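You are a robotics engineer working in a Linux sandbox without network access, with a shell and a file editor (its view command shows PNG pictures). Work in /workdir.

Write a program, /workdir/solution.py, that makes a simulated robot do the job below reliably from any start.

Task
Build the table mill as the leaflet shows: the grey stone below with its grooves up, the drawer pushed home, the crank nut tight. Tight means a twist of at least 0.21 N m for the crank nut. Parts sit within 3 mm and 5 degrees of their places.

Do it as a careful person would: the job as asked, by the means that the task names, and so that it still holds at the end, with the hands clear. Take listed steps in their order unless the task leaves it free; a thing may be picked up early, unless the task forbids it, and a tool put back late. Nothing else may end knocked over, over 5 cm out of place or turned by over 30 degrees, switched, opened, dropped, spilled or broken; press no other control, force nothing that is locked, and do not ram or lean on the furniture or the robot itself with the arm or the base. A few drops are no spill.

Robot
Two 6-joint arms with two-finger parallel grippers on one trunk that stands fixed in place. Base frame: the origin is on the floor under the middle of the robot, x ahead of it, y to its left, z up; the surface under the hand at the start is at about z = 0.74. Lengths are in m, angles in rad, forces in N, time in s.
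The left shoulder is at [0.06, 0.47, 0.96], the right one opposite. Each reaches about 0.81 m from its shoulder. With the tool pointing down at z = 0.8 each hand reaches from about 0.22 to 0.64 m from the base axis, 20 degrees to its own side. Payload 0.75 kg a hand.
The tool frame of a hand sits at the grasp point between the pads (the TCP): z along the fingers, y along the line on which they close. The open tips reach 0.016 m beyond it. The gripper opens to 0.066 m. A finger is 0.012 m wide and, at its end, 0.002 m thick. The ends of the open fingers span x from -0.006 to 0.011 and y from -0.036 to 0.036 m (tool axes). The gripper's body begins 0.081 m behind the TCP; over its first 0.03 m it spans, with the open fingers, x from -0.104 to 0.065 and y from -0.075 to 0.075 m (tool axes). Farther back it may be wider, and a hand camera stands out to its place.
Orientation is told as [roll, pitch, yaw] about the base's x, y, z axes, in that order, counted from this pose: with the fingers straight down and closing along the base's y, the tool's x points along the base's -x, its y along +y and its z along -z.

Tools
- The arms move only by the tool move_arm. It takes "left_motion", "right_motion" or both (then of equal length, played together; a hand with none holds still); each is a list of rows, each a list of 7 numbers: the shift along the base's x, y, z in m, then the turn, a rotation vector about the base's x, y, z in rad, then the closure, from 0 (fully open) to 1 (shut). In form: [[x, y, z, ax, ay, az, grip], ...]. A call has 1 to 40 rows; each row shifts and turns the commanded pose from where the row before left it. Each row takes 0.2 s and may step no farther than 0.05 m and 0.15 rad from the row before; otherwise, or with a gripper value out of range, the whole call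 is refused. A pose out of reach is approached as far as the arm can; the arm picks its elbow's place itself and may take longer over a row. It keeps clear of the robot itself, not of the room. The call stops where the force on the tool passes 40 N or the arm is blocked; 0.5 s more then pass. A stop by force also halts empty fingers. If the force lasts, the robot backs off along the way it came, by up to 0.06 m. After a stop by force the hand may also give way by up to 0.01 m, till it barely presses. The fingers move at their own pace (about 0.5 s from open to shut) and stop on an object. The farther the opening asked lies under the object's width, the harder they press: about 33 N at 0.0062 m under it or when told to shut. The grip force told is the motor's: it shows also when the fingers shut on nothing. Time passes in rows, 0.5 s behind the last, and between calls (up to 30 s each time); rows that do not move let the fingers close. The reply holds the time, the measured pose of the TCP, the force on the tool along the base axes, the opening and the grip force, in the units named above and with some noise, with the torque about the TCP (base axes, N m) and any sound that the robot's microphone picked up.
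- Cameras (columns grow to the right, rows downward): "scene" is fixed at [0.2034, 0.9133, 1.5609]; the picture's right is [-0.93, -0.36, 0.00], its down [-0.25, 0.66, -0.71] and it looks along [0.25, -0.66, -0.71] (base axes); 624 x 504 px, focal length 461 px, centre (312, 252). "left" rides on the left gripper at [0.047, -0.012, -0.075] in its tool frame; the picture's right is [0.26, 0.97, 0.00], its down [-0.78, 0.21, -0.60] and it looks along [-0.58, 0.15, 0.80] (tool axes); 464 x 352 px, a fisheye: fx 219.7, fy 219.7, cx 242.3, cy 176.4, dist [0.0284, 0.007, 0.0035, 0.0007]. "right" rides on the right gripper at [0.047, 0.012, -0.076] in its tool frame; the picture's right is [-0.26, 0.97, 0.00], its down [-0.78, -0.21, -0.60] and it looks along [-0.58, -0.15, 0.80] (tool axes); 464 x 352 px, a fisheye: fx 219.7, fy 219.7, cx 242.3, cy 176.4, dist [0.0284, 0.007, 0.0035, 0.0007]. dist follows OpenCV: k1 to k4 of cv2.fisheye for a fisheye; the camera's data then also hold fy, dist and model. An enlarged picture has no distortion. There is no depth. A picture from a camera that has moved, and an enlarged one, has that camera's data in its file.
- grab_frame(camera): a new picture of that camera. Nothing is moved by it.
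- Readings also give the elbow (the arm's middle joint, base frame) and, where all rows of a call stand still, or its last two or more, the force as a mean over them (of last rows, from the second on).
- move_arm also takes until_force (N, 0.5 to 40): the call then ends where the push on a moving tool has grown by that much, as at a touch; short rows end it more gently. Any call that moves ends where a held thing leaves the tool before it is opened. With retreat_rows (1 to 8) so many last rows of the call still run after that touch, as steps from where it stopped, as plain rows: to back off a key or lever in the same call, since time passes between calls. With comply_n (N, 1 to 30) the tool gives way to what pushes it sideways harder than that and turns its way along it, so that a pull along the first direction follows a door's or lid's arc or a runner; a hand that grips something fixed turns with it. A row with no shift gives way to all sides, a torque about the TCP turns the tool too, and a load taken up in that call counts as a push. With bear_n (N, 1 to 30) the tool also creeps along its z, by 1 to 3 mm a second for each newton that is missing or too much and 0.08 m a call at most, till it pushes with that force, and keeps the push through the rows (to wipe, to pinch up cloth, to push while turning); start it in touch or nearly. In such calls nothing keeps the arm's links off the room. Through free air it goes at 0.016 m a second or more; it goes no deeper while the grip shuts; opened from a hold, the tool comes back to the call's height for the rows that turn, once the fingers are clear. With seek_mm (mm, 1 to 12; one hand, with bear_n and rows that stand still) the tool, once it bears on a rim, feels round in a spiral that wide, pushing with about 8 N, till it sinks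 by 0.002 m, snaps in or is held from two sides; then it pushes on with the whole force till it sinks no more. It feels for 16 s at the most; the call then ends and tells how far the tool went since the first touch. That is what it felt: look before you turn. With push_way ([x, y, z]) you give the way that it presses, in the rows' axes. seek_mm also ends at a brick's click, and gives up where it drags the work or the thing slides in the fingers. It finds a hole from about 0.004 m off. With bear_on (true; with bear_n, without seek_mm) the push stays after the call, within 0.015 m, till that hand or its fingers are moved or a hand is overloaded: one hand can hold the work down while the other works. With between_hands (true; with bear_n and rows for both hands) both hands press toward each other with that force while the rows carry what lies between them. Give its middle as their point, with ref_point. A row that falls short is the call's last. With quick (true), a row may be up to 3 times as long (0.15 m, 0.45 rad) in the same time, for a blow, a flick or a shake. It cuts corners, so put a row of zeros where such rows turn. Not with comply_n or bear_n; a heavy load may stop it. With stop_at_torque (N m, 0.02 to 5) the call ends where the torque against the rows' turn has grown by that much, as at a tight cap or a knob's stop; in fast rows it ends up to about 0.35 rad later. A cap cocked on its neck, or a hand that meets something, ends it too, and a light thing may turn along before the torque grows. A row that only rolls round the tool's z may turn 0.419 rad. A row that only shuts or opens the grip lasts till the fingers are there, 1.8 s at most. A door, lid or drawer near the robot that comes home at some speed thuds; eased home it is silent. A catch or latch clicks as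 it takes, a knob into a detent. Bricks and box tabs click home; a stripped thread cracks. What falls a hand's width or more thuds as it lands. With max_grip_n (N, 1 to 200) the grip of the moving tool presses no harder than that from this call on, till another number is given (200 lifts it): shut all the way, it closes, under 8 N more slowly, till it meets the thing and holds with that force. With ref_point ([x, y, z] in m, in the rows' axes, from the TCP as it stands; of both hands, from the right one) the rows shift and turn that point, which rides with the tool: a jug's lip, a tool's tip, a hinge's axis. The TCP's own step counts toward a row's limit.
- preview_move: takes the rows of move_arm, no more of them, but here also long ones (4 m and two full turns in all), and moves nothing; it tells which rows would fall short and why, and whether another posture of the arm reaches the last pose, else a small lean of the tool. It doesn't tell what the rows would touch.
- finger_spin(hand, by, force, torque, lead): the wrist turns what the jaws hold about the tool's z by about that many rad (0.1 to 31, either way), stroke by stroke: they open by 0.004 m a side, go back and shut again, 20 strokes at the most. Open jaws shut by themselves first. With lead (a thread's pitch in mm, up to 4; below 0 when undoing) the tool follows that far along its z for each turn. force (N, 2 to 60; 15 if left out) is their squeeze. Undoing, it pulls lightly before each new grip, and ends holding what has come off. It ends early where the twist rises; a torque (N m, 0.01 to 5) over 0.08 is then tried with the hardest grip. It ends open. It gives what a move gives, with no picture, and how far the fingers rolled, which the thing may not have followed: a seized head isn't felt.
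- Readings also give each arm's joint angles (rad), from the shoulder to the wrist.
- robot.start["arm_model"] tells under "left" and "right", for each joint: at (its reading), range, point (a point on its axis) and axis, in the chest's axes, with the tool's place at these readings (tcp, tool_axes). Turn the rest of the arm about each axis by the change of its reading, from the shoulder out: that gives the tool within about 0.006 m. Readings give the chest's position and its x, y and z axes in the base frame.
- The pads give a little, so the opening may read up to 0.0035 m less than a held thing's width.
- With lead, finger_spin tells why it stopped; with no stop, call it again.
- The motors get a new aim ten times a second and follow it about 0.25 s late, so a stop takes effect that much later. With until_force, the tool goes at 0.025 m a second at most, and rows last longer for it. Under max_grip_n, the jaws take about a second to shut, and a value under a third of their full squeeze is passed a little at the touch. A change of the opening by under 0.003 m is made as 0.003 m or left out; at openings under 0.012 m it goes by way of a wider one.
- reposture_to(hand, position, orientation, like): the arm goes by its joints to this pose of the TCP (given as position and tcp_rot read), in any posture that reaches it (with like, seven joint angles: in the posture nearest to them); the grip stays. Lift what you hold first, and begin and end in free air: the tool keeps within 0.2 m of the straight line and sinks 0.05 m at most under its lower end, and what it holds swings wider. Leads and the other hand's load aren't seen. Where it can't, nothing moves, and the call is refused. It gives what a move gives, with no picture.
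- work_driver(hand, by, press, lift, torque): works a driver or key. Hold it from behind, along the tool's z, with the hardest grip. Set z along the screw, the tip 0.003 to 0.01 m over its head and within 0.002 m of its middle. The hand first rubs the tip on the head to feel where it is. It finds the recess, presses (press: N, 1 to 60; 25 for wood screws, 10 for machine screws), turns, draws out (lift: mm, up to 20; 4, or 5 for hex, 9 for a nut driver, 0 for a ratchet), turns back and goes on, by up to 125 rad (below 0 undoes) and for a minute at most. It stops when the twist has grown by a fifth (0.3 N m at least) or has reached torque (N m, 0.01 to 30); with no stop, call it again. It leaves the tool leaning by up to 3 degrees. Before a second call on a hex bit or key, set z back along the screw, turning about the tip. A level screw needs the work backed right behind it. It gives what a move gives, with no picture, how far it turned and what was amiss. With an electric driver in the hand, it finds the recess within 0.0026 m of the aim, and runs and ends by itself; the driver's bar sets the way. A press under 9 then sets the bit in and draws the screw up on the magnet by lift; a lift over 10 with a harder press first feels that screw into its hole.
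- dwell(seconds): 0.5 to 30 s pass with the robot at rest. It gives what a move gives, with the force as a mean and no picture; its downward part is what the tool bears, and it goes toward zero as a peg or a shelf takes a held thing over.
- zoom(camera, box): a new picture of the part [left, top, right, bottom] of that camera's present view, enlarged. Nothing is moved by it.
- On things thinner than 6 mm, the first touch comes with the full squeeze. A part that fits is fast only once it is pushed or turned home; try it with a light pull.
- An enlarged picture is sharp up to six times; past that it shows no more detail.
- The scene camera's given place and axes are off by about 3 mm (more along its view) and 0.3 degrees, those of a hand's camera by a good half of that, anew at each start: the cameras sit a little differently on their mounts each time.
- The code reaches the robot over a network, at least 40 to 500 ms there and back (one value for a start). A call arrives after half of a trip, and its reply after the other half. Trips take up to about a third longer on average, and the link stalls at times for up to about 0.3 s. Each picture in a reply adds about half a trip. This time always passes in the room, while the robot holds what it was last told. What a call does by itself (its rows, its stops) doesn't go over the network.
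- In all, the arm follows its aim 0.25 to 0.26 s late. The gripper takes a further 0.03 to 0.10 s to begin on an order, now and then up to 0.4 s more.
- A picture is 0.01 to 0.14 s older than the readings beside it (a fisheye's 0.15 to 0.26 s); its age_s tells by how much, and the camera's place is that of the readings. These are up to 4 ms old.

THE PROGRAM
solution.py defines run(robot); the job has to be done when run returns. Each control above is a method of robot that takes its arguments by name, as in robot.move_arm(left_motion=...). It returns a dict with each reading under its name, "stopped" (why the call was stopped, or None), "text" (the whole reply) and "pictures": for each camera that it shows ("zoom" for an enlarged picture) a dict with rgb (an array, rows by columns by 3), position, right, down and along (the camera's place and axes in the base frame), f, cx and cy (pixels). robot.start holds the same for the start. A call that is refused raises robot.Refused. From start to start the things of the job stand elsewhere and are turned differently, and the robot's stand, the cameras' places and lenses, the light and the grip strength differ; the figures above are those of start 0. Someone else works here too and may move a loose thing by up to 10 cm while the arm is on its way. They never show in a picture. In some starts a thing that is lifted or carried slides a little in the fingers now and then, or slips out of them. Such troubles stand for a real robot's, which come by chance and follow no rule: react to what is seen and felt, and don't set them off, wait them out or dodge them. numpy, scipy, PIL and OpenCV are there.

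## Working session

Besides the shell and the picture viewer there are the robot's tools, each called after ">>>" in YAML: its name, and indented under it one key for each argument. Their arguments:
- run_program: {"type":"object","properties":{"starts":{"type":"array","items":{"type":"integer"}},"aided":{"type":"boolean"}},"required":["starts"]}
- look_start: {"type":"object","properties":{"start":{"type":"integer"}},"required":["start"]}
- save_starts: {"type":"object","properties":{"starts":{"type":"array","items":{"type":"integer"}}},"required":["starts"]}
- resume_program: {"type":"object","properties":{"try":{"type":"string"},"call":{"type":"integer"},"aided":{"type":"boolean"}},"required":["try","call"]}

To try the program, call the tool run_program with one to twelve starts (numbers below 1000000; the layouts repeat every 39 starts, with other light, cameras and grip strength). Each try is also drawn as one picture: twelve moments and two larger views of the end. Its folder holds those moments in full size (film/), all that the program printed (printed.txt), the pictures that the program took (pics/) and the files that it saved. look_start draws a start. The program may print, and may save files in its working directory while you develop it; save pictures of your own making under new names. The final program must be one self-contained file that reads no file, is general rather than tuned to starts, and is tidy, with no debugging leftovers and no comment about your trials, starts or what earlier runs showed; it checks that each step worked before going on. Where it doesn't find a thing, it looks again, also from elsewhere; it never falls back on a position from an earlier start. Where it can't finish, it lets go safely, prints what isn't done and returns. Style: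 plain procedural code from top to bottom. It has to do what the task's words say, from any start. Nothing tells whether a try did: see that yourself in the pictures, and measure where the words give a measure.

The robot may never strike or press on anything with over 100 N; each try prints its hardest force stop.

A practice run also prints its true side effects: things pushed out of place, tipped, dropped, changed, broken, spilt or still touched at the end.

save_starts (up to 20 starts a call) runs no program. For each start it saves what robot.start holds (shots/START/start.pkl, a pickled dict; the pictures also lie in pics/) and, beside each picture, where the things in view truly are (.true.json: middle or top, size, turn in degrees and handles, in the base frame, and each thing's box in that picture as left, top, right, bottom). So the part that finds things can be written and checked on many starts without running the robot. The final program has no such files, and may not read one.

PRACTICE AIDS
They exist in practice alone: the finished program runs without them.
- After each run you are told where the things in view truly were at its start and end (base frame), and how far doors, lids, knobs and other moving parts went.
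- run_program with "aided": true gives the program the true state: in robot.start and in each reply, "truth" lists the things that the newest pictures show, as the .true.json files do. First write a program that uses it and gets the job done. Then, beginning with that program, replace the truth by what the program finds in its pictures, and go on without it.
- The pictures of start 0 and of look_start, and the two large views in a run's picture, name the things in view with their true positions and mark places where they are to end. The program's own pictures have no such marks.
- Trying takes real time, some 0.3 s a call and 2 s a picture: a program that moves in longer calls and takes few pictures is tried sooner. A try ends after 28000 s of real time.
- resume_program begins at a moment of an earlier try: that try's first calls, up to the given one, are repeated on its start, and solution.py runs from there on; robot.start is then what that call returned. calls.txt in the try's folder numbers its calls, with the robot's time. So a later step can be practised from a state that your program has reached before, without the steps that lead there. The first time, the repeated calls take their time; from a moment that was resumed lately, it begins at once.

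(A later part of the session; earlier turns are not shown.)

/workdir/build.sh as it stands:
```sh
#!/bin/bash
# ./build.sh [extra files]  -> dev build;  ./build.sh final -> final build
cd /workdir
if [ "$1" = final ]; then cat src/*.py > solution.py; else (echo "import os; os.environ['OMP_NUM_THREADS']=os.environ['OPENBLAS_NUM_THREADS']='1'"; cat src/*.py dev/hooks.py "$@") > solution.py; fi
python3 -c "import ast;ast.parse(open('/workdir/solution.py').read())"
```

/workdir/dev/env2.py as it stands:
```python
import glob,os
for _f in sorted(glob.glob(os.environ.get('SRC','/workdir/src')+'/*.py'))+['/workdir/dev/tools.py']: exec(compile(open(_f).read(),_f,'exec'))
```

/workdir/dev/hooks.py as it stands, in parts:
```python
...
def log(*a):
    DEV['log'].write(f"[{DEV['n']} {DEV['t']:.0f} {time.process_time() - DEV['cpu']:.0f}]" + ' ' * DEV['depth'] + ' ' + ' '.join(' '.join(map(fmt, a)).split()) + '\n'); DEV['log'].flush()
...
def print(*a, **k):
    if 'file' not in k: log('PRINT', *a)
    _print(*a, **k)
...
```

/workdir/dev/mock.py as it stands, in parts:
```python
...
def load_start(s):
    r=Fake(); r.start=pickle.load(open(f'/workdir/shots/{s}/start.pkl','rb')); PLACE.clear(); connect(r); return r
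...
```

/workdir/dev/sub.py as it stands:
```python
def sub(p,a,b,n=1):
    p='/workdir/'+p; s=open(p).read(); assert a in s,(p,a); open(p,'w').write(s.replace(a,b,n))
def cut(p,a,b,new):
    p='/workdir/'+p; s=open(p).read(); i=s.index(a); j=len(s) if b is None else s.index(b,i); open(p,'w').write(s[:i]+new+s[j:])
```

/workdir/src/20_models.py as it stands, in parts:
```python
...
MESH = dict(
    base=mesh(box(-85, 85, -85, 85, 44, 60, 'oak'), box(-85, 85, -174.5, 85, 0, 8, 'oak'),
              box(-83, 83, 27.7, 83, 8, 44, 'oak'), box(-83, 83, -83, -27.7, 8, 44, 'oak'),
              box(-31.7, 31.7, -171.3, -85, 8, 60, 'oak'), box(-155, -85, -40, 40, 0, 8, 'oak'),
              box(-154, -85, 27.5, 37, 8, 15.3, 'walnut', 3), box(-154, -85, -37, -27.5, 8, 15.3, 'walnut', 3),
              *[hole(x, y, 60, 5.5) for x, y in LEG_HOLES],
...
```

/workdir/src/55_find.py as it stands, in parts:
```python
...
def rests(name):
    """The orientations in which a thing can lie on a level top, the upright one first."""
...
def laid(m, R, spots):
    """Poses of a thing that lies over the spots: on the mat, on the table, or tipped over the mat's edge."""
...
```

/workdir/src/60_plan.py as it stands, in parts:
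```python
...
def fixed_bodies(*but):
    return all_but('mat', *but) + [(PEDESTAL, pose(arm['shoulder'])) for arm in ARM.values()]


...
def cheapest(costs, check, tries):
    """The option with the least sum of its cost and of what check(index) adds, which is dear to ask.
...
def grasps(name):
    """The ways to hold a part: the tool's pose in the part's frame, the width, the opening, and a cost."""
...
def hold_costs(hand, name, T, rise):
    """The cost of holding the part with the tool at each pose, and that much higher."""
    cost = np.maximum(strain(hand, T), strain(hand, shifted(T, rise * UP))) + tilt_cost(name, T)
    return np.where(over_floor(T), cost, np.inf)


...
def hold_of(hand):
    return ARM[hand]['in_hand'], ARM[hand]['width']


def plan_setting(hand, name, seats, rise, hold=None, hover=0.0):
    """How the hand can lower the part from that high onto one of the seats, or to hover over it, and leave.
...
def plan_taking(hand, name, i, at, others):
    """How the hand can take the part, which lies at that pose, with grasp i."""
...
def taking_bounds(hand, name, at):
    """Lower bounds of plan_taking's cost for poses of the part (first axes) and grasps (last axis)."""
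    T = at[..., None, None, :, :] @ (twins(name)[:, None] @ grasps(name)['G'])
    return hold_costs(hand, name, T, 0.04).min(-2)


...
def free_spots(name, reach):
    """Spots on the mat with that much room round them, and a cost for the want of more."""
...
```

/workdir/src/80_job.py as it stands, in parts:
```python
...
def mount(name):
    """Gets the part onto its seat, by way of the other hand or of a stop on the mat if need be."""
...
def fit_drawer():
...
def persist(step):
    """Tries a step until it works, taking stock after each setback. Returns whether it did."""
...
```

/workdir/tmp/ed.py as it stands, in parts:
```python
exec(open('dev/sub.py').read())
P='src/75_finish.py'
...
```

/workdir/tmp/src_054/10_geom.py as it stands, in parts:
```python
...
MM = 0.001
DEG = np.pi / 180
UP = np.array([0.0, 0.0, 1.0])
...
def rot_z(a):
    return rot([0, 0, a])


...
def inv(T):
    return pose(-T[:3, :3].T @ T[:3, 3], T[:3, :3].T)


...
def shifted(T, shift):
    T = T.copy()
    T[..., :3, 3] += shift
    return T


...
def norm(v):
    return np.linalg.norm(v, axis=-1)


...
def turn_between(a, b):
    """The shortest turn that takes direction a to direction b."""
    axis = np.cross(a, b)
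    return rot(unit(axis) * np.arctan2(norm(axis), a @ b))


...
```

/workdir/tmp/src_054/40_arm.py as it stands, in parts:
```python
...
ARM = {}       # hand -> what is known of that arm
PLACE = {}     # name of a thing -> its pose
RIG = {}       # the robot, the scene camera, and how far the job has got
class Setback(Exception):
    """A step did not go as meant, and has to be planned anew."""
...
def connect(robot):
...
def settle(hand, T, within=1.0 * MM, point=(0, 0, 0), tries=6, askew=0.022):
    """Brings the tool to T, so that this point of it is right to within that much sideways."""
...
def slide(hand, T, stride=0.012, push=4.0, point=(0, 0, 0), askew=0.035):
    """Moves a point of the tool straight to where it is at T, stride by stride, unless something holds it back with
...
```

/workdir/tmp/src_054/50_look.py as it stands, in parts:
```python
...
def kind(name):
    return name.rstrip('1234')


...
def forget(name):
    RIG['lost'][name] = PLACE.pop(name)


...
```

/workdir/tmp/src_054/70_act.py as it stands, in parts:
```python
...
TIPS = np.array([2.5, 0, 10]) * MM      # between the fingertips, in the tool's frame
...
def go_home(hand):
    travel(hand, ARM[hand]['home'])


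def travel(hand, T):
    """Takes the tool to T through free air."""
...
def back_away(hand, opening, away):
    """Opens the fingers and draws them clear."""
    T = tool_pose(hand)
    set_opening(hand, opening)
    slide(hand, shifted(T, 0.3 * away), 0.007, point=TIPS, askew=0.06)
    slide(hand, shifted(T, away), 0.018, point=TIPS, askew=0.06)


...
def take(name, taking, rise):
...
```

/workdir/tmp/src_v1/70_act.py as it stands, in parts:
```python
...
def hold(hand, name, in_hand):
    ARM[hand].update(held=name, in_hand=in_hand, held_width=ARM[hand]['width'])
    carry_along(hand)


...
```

```bash
cd /workdir && cat dev/hooks.py; cat tmp/mc3.py; cat src/50_look.py
```

```text
# ---- development hooks
import os, sys, time, pickle, copy, traceback
os.makedirs('dbg', exist_ok=True)
np.set_printoptions(precision=1, suppress=True, linewidth=200)
cv2.setNumThreads(1)
DEV = dict(n=0, t=0.0, log=open('log.txt', 'w'), depth=0, k=0, cpu=time.process_time())
def fmt(x): return '[' + ' '.join(f'{v:.1f}'.replace('-0.0', '0').replace('.0', '') for v in x) + ']' if isinstance(x, np.ndarray) and x.ndim == 1 else str(x)
def log(*a):
    DEV['log'].write(f"[{DEV['n']} {DEV['t']:.0f} {time.process_time() - DEV['cpu']:.0f}]" + ' ' * DEV['depth'] + ' ' + ' '.join(' '.join(map(fmt, a)).split()) + '\n'); DEV['log'].flush()
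class Proxy:
    def __init__(s, r): s.r = r; s.start = r.start; s.Refused = r.Refused
    def __getattr__(s, name):
        f = getattr(s.r, name)
        def call(**k):
            r = f(**k); DEV['n'] += 1; DEV['t'] = r.get('t', DEV['t'])
            if name not in ('grab_frame', 'zoom'):
                DEV['g'] = max(r['left_gripper_force'], r['right_gripper_force'])
                extra = [l for l in r['text'].split('\n') if l and not l.startswith(('t:', 'left_', 'right_', 'chest')) and 'joints allow' not in l and 'stops so far' not in l]
                if extra or r['stopped']: log('REPLY', r['stopped'], extra)
            if DEV.get('until', 1e9) < DEV['t']: raise RuntimeError('time')
            return r
        return call
def traced(name, show=None, state=False):
    f = globals()[name]
    def g(*a, **k):
        if state: save_state(name)
        log('>', name, *[x for x in a if isinstance(x, (str, float, int))]); DEV['depth'] += 1
        try: r = f(*a, **k)
        except Setback as e: log('! Setback', e); raise
        finally: DEV['depth'] -= 1
        if show: log('<', name, show(r, *a, **k))
        return r
    globals()[name] = g
def flat(t): return [y for x in t for y in flat(x)] if isinstance(t, tuple) else [t]
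def quiet(name, show):
    f = globals()[name]
    def g(*a, **k):
        n = DEV['n']; r = f(*a, **k); log(name, f"({DEV['n'] - n})", *flat(show(r, *a, **k))); return r
    globals()[name] = g
def save_state(tag):
    rig = {k: v for k, v in RIG.items() if k not in ('robot', 'scene')}
    slim = lambda p: {k: v for k, v in p.items() if k in ('T', 'f', 'dist', 'c', 'valid', 'robot') and k != 'robot'}
    pickle.dump(dict(ARM={h: dict(a, lens=slim(a['lens'])) for h, a in ARM.items()}, PLACE=PLACE, RIG=dict(rig, scene=slim(RIG['scene']))), open(f"dbg/state_{DEV['n']}.pkl", 'wb'))
def overlay(pic, bodies, others, tag, crop=None):
    im = np.clip(255 * (pic['rgb'] / 255) ** 0.8, 0, 255).astype(np.uint8)
    im = cv2.resize(im, None, fx=2, fy=2, interpolation=cv2.INTER_CUBIC)
    for B, O, col in ((others, bodies, (0, 200, 255)), (bodies, others, (0, 255, 0))):
        if B:
            u = ((project(pic, outline(pic, B, O, gap=2, most=1500)[0]) + .5) * 2).astype(int)
            ok = (u[:, 0] >= 0) & (u[:, 1] >= 0) & (u[:, 0] < im.shape[1]) & (u[:, 1] < im.shape[0]); im[u[ok, 1], u[ok, 0]] = col
    if pic.get('camera') != 'scene': im = im[::-1, ::-1]
    cv2.imwrite(f"dbg/{DEV['n']:04d}_{tag}_{pic.get('camera')}.jpg", im[..., ::-1], [1, 85])
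_picture = picture
def picture(d): return dict(_picture(d), rgb=d['rgb'])
_align = align
def align(*a, **k):
    DEV['fit'] = _align(*a, **k); return DEV['fit']
_measure = measure
def measure(name, pics, prior, *a, **k):
    T0 = PLACE[name]; c = MESH[kind(name)]['centre']; r = _measure(name, pics, prior, *a, **k); T = PLACE[name]
    each = [refine([p], [(MESH[kind(name)], T)], all_but(name), apply(T0, c), prior * 1e-3, np.zeros(prior.shape[1]), (1,), 300) for p in pics]
    score = sum(e['support'] for e in each) / max(1, sum(e['count'] for e in each))
    log('measure', name, r, f"score {score:.2f}", ' '.join(f"{p['camera'][0]}:{e['score']:.2f}/{e['count']}" for p, e in list(zip(pics, each))[:4]), 'moved', difference(T @ pose(c), T0 @ pose(c)) * 1e3)
    if DRAW or not r or score < 0.52:
        for p in pics[:3]: overlay(p, [(MESH[kind(name)], T)], all_but(name), name)
    if name in STEPS and norm((T - seat_of(name))[:2, 3]) < 0.01: log('  OFF', name, difference(T, seat_of(name))[:5] * 1e3, 'yaw', round(np.degrees(wrap(heading((inv(seat_of(name)) @ T)[:3, 0]), 2 * np.pi / FOLD[kind(name)])), 1), holder(name) or 'free')
    return r
_calibrate = calibrate
def calibrate(pic, *a):
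    h = pic['camera']; T0 = tool_pose(h); r = _calibrate(pic, *a); f = DEV['fit']
    log('calibrate', h, r, f"score {f['score']:.2f}/{f['count']}", difference(tool_pose(h), T0) * 1e3, 'r', ARM[h]['error'][12:] * 1e3)
    if not r: overlay(pic, all_but(), [], 'cal')
    return r
_send = send
def send(hand, aims, rest=0, **o):
    r = _send(hand, aims, rest, **o); a = ARM[hand]
    print(hand, a['held'], *np.r_[a['q'], a['aim'], a['slack'], a['wrench'], a['width']].round(4), file=DEV.setdefault('j', open('joints.txt', 'a')), flush=True)
    return r
def tilt_of(T): return round(np.degrees(np.arccos(-T[2, 2])))
DRAW = False
quiet('settle', lambda r, h, T, within=0, point=(0, 0, 0), *a, **k: (h, miss(h, T, point) * 1e3))
quiet('slide', lambda r, h, T, stride=0, push=0, point=(0, 0, 0), *a, **k: (h, f'left {r * 1e3:.1f}', miss(h, T, point) * 1e3, ARM[h]['wrench'][:3]))
quiet('travel', lambda r, h, T: (h, miss(h, T, (0, 0, 0)) * 1e3))
quiet('relax', lambda r, h, *a: (h, ARM[h]['wrench'][:3]))
quiet('set_opening', lambda r, h, w, **k: (h, f"{w * 1e3:.1f} -> {ARM[h]['width'] * 1e3:.1f}"))
quiet('calibrate_mount', lambda r, h, s: (h, difference(ARM[h]['mount'], ARM[h]['told_mount']) * 1e3, DEV['fit']['score']))
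quiet('plan_fetching', lambda r, name, *a: (name, round(r[0], 1), r[1] and (r[1]['hand'], 'tilt', tilt_of(PLACE[name] @ r[1]['G']), 'camz', round((PLACE[name] @ r[1]['G'])[2, 0], 2), 'w', round(r[1]['width'] * 1e3, 1), 'at', r[1]['G'][:3, 3] * 1e3)))
_check_base = check_base
def check_base():
    T = PLACE['base']; r = _check_base(); log('check_base', f"{DEV['fit']['score']:.2f}/{DEV['fit']['count']}", difference(PLACE['base'], T)[[0, 1, 5]] * 1e3); return r
_accept = accept
def accept(found, least=0.4):
    _accept(found, least)
    for name in sorted({f[2] for f in found}):
        if name not in PLACE or max(f[0] for f in found if f[2] == name) < 0.5: log('finds', name, name in PLACE, *[f"{s:.2f}@{(apply(T, MESH[kind(name)]['centre'])[:2] * 1e3).round()}" for s, T, n in sorted(found, key=lambda f: -f[0]) if n == name][:5])
for _n in ('survey', 'take', 'hand_over', 'set_down', 'push_drawer', 'tighten', 'turn_crank', 'clear_runners', 'take_stock', 'put_away'): traced(_n, state=_n != 'survey')
quiet('all_in_place', lambda r: r)
quiet('plan_strokes', lambda r: (r[0], 'tilt', tilt_of(r[1]), 'az', round(np.degrees(heading(r[1][:3, 2]))), 'camz', round(r[1][2, 0], 2)))
_follow = follow
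def follow(hand, path, rest=0, **o):
    _follow(hand, path, rest, **o); a = ARM[hand]
    if rest == 2: log('swing', len(path), 'az', round(np.degrees(heading(tool_pose(hand)[:3, 2]))), 'TZ', round((a['wrench'][3:] + np.cross((tool_pose(hand) - PLACE['nut'])[:3, 3], a['wrench'][:3]))[2], 2), 'w', round(a['width'] * 1e3, 1), 'g', DEV.get('g'), (tool_pose(hand) - PLACE['nut'])[:3, 3] * 1e3, a['wrench'][:3])
traced('mount', state=True)
_print = print
def print(*a, **k):
    if 'file' not in k: log('PRINT', *a)
    _print(*a, **k)
QUIET = True
_run = run
def run(robot):
    try: (main if 'main' in globals() else _run)(Proxy(robot))
    except Exception: log(traceback.format_exc()); _print(traceback.format_exc()[-300:])
    import resource; save_state('end'); log('END', 'MB', resource.getrusage(0).ru_maxrss // 1024)
def restore(robot, path):
    s = pickle.load(open(path, 'rb')); ARM.update(s['ARM']); PLACE.update(s['PLACE']); RIG.update(mounted=[], lost={}, whim=0.0, friction=[0.14]); RIG.update(s['RIG'], robot=robot); DEV['n'] = int(path.split('_')[-1][:-4])
exec(open('/workdir/dev/mock.py').read())
rng=np.random.default_rng(1); N=int(sys.argv[1]); order=list(STEPS)
for name in sys.argv[2:]:
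  load_start(0)
  for ri,R in enumerate(rests(name)):
    out=[]; t=time.time()
    while len(out)<N:
        s=rng.integers(39); load_start(s); PLACE.update(true_places(s))
        if name not in PLACE: continue
        k=order.index(name)
        for n in order[:k]: PLACE[n]=seat_of(n) if n!='drawer' else on_base(DRAWER_HOME)
        RIG['mounted']=order[:k]
        m=MESH[kind(name)]; c0=middle(name)
        for _ in range(50):
            c=np.r_[c0[:2]+rot_z(rng.uniform(0,7))[:2,0]*rng.uniform(0,0.08),MAT_TOP]
            T=laid(m,rot_z(rng.uniform(0,7))@R,c[None])[0]
            if norm(beyond_mat(c[None]))[0]==0 and 0.012<gap([(m,T)],fixed_bodies(name),0.1): break
        else: continue
        PLACE[name]=T; PLACE[name]=resting(name)
        c,p=plan_fetching(name,seat_of(name)@twins(name),STEPS[name][1]*MM+0.02)
        out.append(c)
    print(name,ri,'down',(-R[2]).round(2),'|',' '.join(f'{c:.0f}' for c in out),f'({time.time()-t:.0f}s)',flush=True)


# ---------------------------------------------------------------- looking

FIXTURES = ('base', 'mat', 'rack', 'block')


def kind(name):
    return name.rstrip('1234')


def bodies_of(names):
    return [(MESH[kind(name)], PLACE[name]) for name in names]


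def all_but(*names):
    return bodies_of(name for name in PLACE if name not in names)


def holder(name):
    return next((hand for hand, arm in ARM.items() if arm['held'] == name), None)


def loose():
    return [name for name in STEPS if name in PLACE and name not in RIG['mounted'] and not holder(name)]


def forget(name):
    RIG['lost'][name] = PLACE.pop(name)


def middle(name):
    return apply(PLACE[name], MESH[kind(name)]['centre'])


def robot_in_view(camera):
    """The robot's bodies that can hide something from that camera."""
    found = [(PEDESTAL, pose(arm['shoulder'])) for arm in ARM.values()]
    for hand, arm in ARM.items():
        found += hand_bodies(tool_pose(hand), arm['width'], False) if hand == camera else arm_bodies(hand)
    return found


def lens_of(camera):
    """A stand-in for the picture that the camera would take now."""
    if camera == 'scene':
        return RIG['scene']
    return dict(ARM[camera]['lens'], T=tool_pose(camera) @ ARM[camera]['mount'])


def snap(camera, target=None, radius=0.0):
    """A new picture, enlarged round the target if one is given. None if the target is out of view."""
    if target is None:
        pic = picture(RIG['robot'].grab_frame(camera=camera)['pictures'][camera])
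    else:
        lens = lens_of(camera)
        size = np.array(lens['valid'].shape[::-1])
        if not in_view(lens, target):
            return None
        u = project(lens, target)
        half = np.maximum(radius / norm(target - lens['T'][:3, 3]) * lens['f'] * size / size[1], size / 12)
        frame = np.r_[np.maximum(u - half, 0), np.minimum(u + half, size)]
        pic = picture(RIG['robot'].zoom(camera=camera, box=frame.tolist())['pictures']['zoom'])
    if camera != 'scene':
        take_reading(camera, pic['T'] @ inv(ARM[camera]['told_mount']))
    pic.update(T=lens_of(camera)['T'], camera=camera, robot=robot_in_view(camera))
    return pic


def calibrate(pic, unsure=()):
    """Finds from the things at rest where a hand's camera truly was, and so the errors of its arm."""
    hand, arm = pic['camera'], ARM[pic['camera']]
    unsure = [name for name in PLACE if name in unsure or holder(name)]
    T = tool_pose(hand)
    at = T[:3, 3]
    J = np.c_[jacobian(hand, arm['q'] + arm['error'][:6], at - arm['error'][6:9]), np.eye(6, 3),
              np.r_[T[:3, :3], np.zeros((3, 3))], np.eye(6)]
    C = J @ arm['doubt'] @ J.T
    prior = np.linalg.cholesky(C)
    fit = align([pic], all_but(*unsure), bodies_of(unsure), at, prior, enough=0.42)
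    if fit['score'] < 0.25 or fit['support'] < 20:
        return False
    gain, info = arm['doubt'] @ J.T, fit['info'] / 3
    arm['error'] = arm['error'] - gain @ np.linalg.solve(C, prior @ fit['z'])
    arm['doubt'] = arm['doubt'] - gain @ np.linalg.solve(np.eye(6) + info @ C, info) @ gain.T
    arm['doubt'] = (arm['doubt'] + arm['doubt'].T) / 2
    carry_along(hand)
    pic.update(T=lens_of(hand)['T'], robot=robot_in_view(hand))
    return True


def calibrate_mount(hand, shots):
    """Finds from the fingertips how the camera sits on the hand. shots: pairs of picture and opening."""
    mount = ARM[hand]['mount']
    for width in sorted({round(w, 3) for _, w in shots}, reverse=True):
        pics = [dict(pic, T=mount, robot=[]) for pic, w in shots if round(w, 3) == width]
        tips = hand_bodies(np.eye(4), width)[0:4:2]
        fit = align(pics, tips, [], mount[:3, 3], spread_of(1.8 * MM, 0.003))
        if fit['score'] > 0.3:
            mount = inv(fit['motion']) @ mount
    ARM[hand]['mount'] = mount


def share_seen(camera, name):
    """How much of the thing nothing hides from that camera."""
    lens = lens_of(camera)
    points = apply(PLACE[name], dots(MESH[kind(name)], 6 * MM))
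    covered = hidden(lens['T'][:3, 3], points, all_but(name) + robot_in_view(camera))
    return np.mean(~covered & in_view(lens, points))


def views(name, hand, cameras=()):
    """Pictures of a thing from the hand at work, if any, and, enlarged, from those other cameras that see it."""
    pics = []
    if hand:
        pics.append(snap(hand))
        calibrate(pics[0], [name])
    for camera in cameras:
        if share_seen(camera, name) > 0.15:
            pic = snap(camera, middle(name), MESH[kind(name)]['radius'] + 0.045)
            if pic and (camera == 'scene' or calibrate(pic, [name])):
                pics.append(pic)
    return pics


def check_base():
    """Sees how far the base, with what is on it, has slid. Returns whether it was made out."""
    names = ['base'] + RIG['mounted']
    pic = snap('scene', apply(PLACE['base'], [-0.02, -0.03, 0.05]), 0.16)
    for widen in (1, 4, 12):
        fit = align([pic], bodies_of(names), all_but(*names), PLACE['base'][:3, 3],
                    widen * spread_of([3 * MM, 3 * MM, 0], [0, 0, 0.015]), enough=0.5)
        if fit['score'] > 0.45 and fit['count'] > 150:
            PLACE.update({name: fit['motion'] @ PLACE[name] for name in names})
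            return True
    return False


def fitted(name, T, pics, prior, centre, enough):
    """The thing's best pose near T, and how well the pictures bear it out."""
    fit = align(pics, [(MESH[kind(name)], T)], all_but(name), centre, prior, enough)
    return fit['score'] * min(fit['count'] / 30, 1), fit['motion'] @ T


def facing(name, T, pics):
    """The pose T; for the drawer, which looks alike from both ends, turned round if its knob is seen so."""
    def knob_seen(X):
        fit = refine(pics, [(MESH['knob'], X)], all_but('drawer') + [(MESH['drawer'], X)], X[:3, 3],
                     spread_of(0.3 * MM, 0), np.zeros(6), (1.2,))
        return fit['support'] - 0.25 * fit['count']

    turned, margin = T @ pose([13.6 * MM, 0, 0], HALF_TURN), 8 if holder(name) else 2
    return turned if name == 'drawer' and knob_seen(turned) > knob_seen(T) + margin else T


def measure(name, pics, prior, centre=None, enough=0.66, motions=()):
    """Fits a thing to the pictures, and notes its new pose if it agrees with them. Where it agrees poorly, the fit
    is tried again farther afield, also after each of the motions; but only a held thing may turn up far away."""
    centre = middle(name) if centre is None else centre
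    score, T = fitted(name, PLACE[name], pics, prior, centre, enough)
    if score < 0.5:
        far = max((fitted(name, motion @ PLACE[name], pics, 4 * prior, centre, 1) for motion in (np.eye(4), *motions)),
                  key=lambda f: f[0])
        way = norm(apply(far[1], MESH[kind(name)]['centre']) - middle(name))
        if far[0] > max(score + 0.06, 0.45) and (holder(name) or way < 0.014):
            score, T = far
    if score < 0.36:
        return False
    PLACE[name] = facing(name, T, pics) if len(pics) > 1 else T
    if holder(name):
        ARM[holder(name)]['in_hand'] = inv(tool_pose(holder(name))) @ PLACE[name]
    return True


def confirm(name, hand, cameras, prior):
    """Measures a thing that ought to be there; if those cameras don't make it out, with the others alone."""
    if not (measure(name, views(name, hand, cameras), prior)
            or measure(name, views(name, None, [OTHER[hand], 'scene']), prior)):
        if not holder(name) and name not in RIG['mounted']:
            forget(name)
        raise Setback(f'the {kind(name)} is not where it should be')
```

```bash
cd /workdir && export OMP_NUM_THREADS=1 OPENBLAS_NUM_THREADS=1 && cat > tmp/rl.py <<'EOF'
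exec(open('/workdir/dev/mock.py').read())
load_start(0)
for n in ('spindle','rynd','crank','nut','drawer','damsel','leg1'):
    print(n,[(-R[2]).round(2).tolist() for R in rests(n)])
EOF
python3 tmp/rl.py
cat > dev/fall.py <<'EOF'


def knock_over(name, want):
    """Lays the part down with the direction want (part frame) pointing down."""
    global rests
    keep = rests
    R = max(keep(name), key=lambda R: -R[2] @ np.array(want))
    g, others = grasps(name), fixed_bodies(name)
    hands = list(ARM)
    costs = np.array([taking_bounds(h, name, PLACE[name]) + g['cost'] for h in hands])
    lying_tilt = np.arccos(np.clip(-(R @ g['G'][:, :3, :3])[:, 2, 2], -1, 1))
    costs = costs + 2 * lying_tilt ** 2
    m = MESH[kind(name)]
    def laying(hand, hold):
        spots, crowding = free_spots(name, m['radius'] + 0.02)
        seats = np.array([laid(m, rot_z(yaw * DEG) @ R, spots) for yaw in range(0, 360, 30)])
        c = hold_costs(hand, name, shifted(seats, 0.012 * UP) @ inv(hold[0]), 0.05) + crowding + 10 * norm(spots[:, :2] - PLACE[name][:2, 3])
        def check(i, k):
            cost, plan = plan_setting(hand, name, seats[i, k:k + 1], 0.05, hold, 12 * MM)
            return cost, plan
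        return cheapest(c, check, 20)
    for h, i in list(zip(*np.unravel_index(np.argsort(costs, axis=None)[:60], costs.shape))):
        c, taking = plan_taking(hands[h], name, i, PLACE[name], others)
        if c < 12:
            c2, plan = laying(hands[h], (inv(taking['G']), taking['width']))
            if c2 < 25:
                break
    else:
        log('NO WAY TO KNOCK OVER', name); return
    hand = taking['hand']
    take(name, taking, 0.06)
    plan = laying(hand, hold_of(hand))[1] or plan
    T = shifted(plan['seat'], 0.012 * UP) @ inv(ARM[hand]['in_hand'])
    travel(hand, shifted(T, 0.05 * UP))
    settle(hand, shifted(T, 0.03 * UP), 3 * MM)
    slide(hand, T, 0.008, point=TIPS)
    ARM[hand]['held'] = None
    back_away(hand, plan['opening'], plan['away'])
    forget(name)
    log('KNOCKED OVER', name, RIG['lost'][name][:3, 3] * 1e3)


def main(robot):
    connect(robot)
    persist(survey)
    n = int(os.getcwd().split('start')[-1])
    jobs = [('spindle', (1, 0, 0)), ('crank', (0, 1, 0)), ('nut', (1, 0, 0))] if n % 2 == 0 else [('nut', (1, 0, 0)), ('drawer', (0, 1, 0)), ('spindle', (1, 0, 0))]
    for name, want in jobs:
        try:
            knock_over(name, want)
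        except Setback as e:
            log('KNOCK FAILED', e)
        def step():
            if name not in PLACE:
                raise Setback('not known')
            log('POSE', name, PLACE[name][:3, 3] * 1e3, 'down', -PLACE[name][2, :3])
            fit_drawer() if name == 'drawer' else mount(name)
            RIG['mounted'].append(name)
        log('RESULT', name, persist(step))
    for hand in ARM:
        go_home(hand)
EOF
./build.sh dev/fall.py
```

```text
spindle [[0.0, -0.0, -1.0], [0.92, 0.38, -0.0], [0.0, -0.0, 1.0]]
rynd [[0.0, -0.0, -1.0], [0.0, -0.0, 1.0]]
crank [[0.0, -0.0, -1.0], [-0.33, 0.11, 0.94], [-0.22, -0.53, 0.82], [-0.22, 0.53, 0.82], [-0.95, 0.31, -0.0], [0.11, 0.99, 0.0], [-0.95, -0.31, -0.0], [0.11, -0.99, 0.0], [1.0, -0.0, -0.0]]
nut [[0.0, -0.0, -1.0], [0.0, 0.81, -0.58], [-0.73, 0.06, -0.68], [0.0, -1.0, -0.0], [0.0, -0.0, 1.0]]
drawer [[0.0, -0.0, -1.0], [1.0, -0.0, -0.0], [0.0, -1.0, -0.0], [0.0, -0.0, 1.0], [0.0, 1.0, -0.0], [-0.84, -0.54, 0.0], [-0.84, 0.54, 0.0]]
damsel [[0.0, -0.0, -1.0], [-0.92, -0.38, 0.01], [0.0, -0.0, 1.0]]
leg1 [[0.0, -0.0, -1.0], [-0.92, -0.38, -0.0], [0.0, -0.0, 1.0]]
```

```bash
cd /workdir && python3 - <<'EOF'
exec(open('dev/sub.py').read())
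sub('dev/fall.py',"    R = max(keep(name), key=lambda R: -R[2] @ np.array(want))\n","    R = turn_between(np.array(want, float), -UP)\n")
sub('dev/fall.py',"    global rests\n    keep = rests\n","")
EOF
./build.sh dev/fall.py
```

```text
(no output)
```

>>> run_program:
  starts: [0,1]

```text
start 0: the program ran to its end; ended at 499 s after 294 calls; force stops 0; side effects: none; picture: runs/059_start0/film.png
truly, at the start (base frame, m): flour drawer middle [0.305, -0.043, 0.768], turned 116.0 degrees; bed stone middle [0.597, 0.356, 0.764], turned -52.0 degrees; mill spindle middle [0.35, 0.52, 0.784], turned -90.0 degrees; iron rynd middle [0.296, 0.436, 0.759], turned 98.0 degrees; runner stone middle [0.424, 0.34, 0.767], turned 158.0 degrees; stone case middle [0.54, 0.53, 0.789], turned -103.0 degrees; brass damsel middle [0.393, 0.47, 0.779], turned 149.0 degrees; turned leg middle [0.35, -0.165, 0.817], turned -90.0 degrees; turned leg middle [0.35, -0.215, 0.817], turned -90.0 degrees; turned leg middle [0.35, -0.265, 0.817], turned -90.0 degrees; turned leg middle [0.35, -0.315, 0.817], turned -90.0 degrees; hopper frame middle [0.521, -0.32, 0.758], turned 8.0 degrees; mill hopper middle [0.627, -0.109, 0.788], turned -151.0 degrees; hopper lid middle [0.455, -0.075, 0.767], turned -90.0 degrees; crank handle middle [0.292, 0.558, 0.775], turned 65.0 degrees; crank nut middle [0.36, 0.025, 0.761], turned -90.0 degrees
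truly, at the end (base frame, m): flour drawer middle [0.305, -0.043, 0.768], turned 116.0 degrees; bed stone middle [0.597, 0.356, 0.764], turned -52.0 degrees; mill spindle middle [0.525, 0.154, 0.828], turned 96.0 degrees; iron rynd middle [0.296, 0.436, 0.759], turned 98.0 degrees; runner stone middle [0.424, 0.34, 0.767], turned 158.0 degrees; stone case middle [0.54, 0.53, 0.789], turned -103.0 degrees; brass damsel middle [0.393, 0.47, 0.779], turned 149.0 degrees; turned leg middle [0.35, -0.165, 0.817], turned -90.0 degrees; turned leg middle [0.35, -0.215, 0.817], turned -90.0 degrees; turned leg middle [0.35, -0.265, 0.817], turned -90.0 degrees; turned leg middle [0.35, -0.315, 0.817], turned -90.0 degrees; hopper frame middle [0.521, -0.32, 0.758], turned 8.0 degrees; mill hopper middle [0.627, -0.109, 0.788], turned -151.0 degrees; hopper lid middle [0.455, -0.075, 0.767], turned -90.0 degrees; crank handle middle [0.526, 0.006, 0.841], turned -90.0 degrees; crank nut middle [0.525, 0.015, 0.848], turned -178.0 degrees
Trying anew: not known.

start 1: the program ran to its end; ended at 1382 s after 628 calls; force stops 0; side effects: none; picture: runs/059_start1/film.png
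truly, at the start (base frame, m): flour drawer middle [0.348, -0.08, 0.768], turned -90.0 degrees; bed stone middle [0.578, 0.381, 0.764], turned -179.0 degrees; mill spindle middle [0.35, 0.52, 0.784], turned -90.0 degrees; iron rynd middle [0.275, 0.506, 0.757], turned -17.0 degrees; runner stone middle [0.415, 0.335, 0.767], turned -90.0 degrees; stone case middle [0.464, 0.552, 0.789], turned -89.0 degrees; brass damsel middle [0.299, 0.422, 0.779], turned 154.0 degrees; turned leg middle [0.35, -0.165, 0.817], turned -90.0 degrees; turned leg middle [0.35, -0.215, 0.817], turned -90.0 degrees; turned leg middle [0.35, -0.265, 0.817], turned -90.0 degrees; turned leg middle [0.35, -0.315, 0.817], turned -90.0 degrees; hopper frame middle [0.571, -0.333, 0.758], turned 105.0 degrees; mill hopper middle [0.565, -0.105, 0.788], turned -90.0 degrees; hopper lid middle [0.455, -0.075, 0.767], turned -90.0 degrees; crank handle middle [0.289, 0.182, 0.775], turned 122.0 degrees; crank nut middle [0.36, 0.025, 0.761], turned -90.0 degrees
truly, at the end (base frame, m): flour drawer middle [0.467, 0.156, 0.776], turned -90.0 degrees; bed stone middle [0.578, 0.381, 0.764], turned -179.0 degrees; mill spindle middle [0.525, 0.156, 0.828], turned 134.0 degrees; iron rynd middle [0.274, 0.506, 0.757], turned -17.0 degrees; runner stone middle [0.415, 0.335, 0.767], turned -90.0 degrees; stone case middle [0.464, 0.552, 0.789], turned -89.0 degrees; brass damsel middle [0.299, 0.422, 0.779], turned 154.0 degrees; turned leg middle [0.35, -0.165, 0.817], turned -90.0 degrees; turned leg middle [0.35, -0.215, 0.817], turned -90.0 degrees; turned leg middle [0.35, -0.265, 0.817], turned -90.0 degrees; turned leg middle [0.35, -0.315, 0.817], turned -90.0 degrees; hopper frame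 middle [0.571, -0.333, 0.758], turned 105.0 degrees; mill hopper middle [0.565, -0.105, 0.788], turned -90.0 degrees; hopper lid middle [0.455, -0.075, 0.767], turned -90.0 degrees; crank handle middle [0.289, 0.182, 0.775], turned 122.0 degrees; crank nut middle [0.525, 0.015, 0.848], turned -176.0 degrees
Trying anew: not known.
Trying anew: the nut is not where it should be.
Trying anew: the nut is not where it should be.
Trying anew: the nut is not where it should be.
Trying anew: the nut is not where it should be.
```

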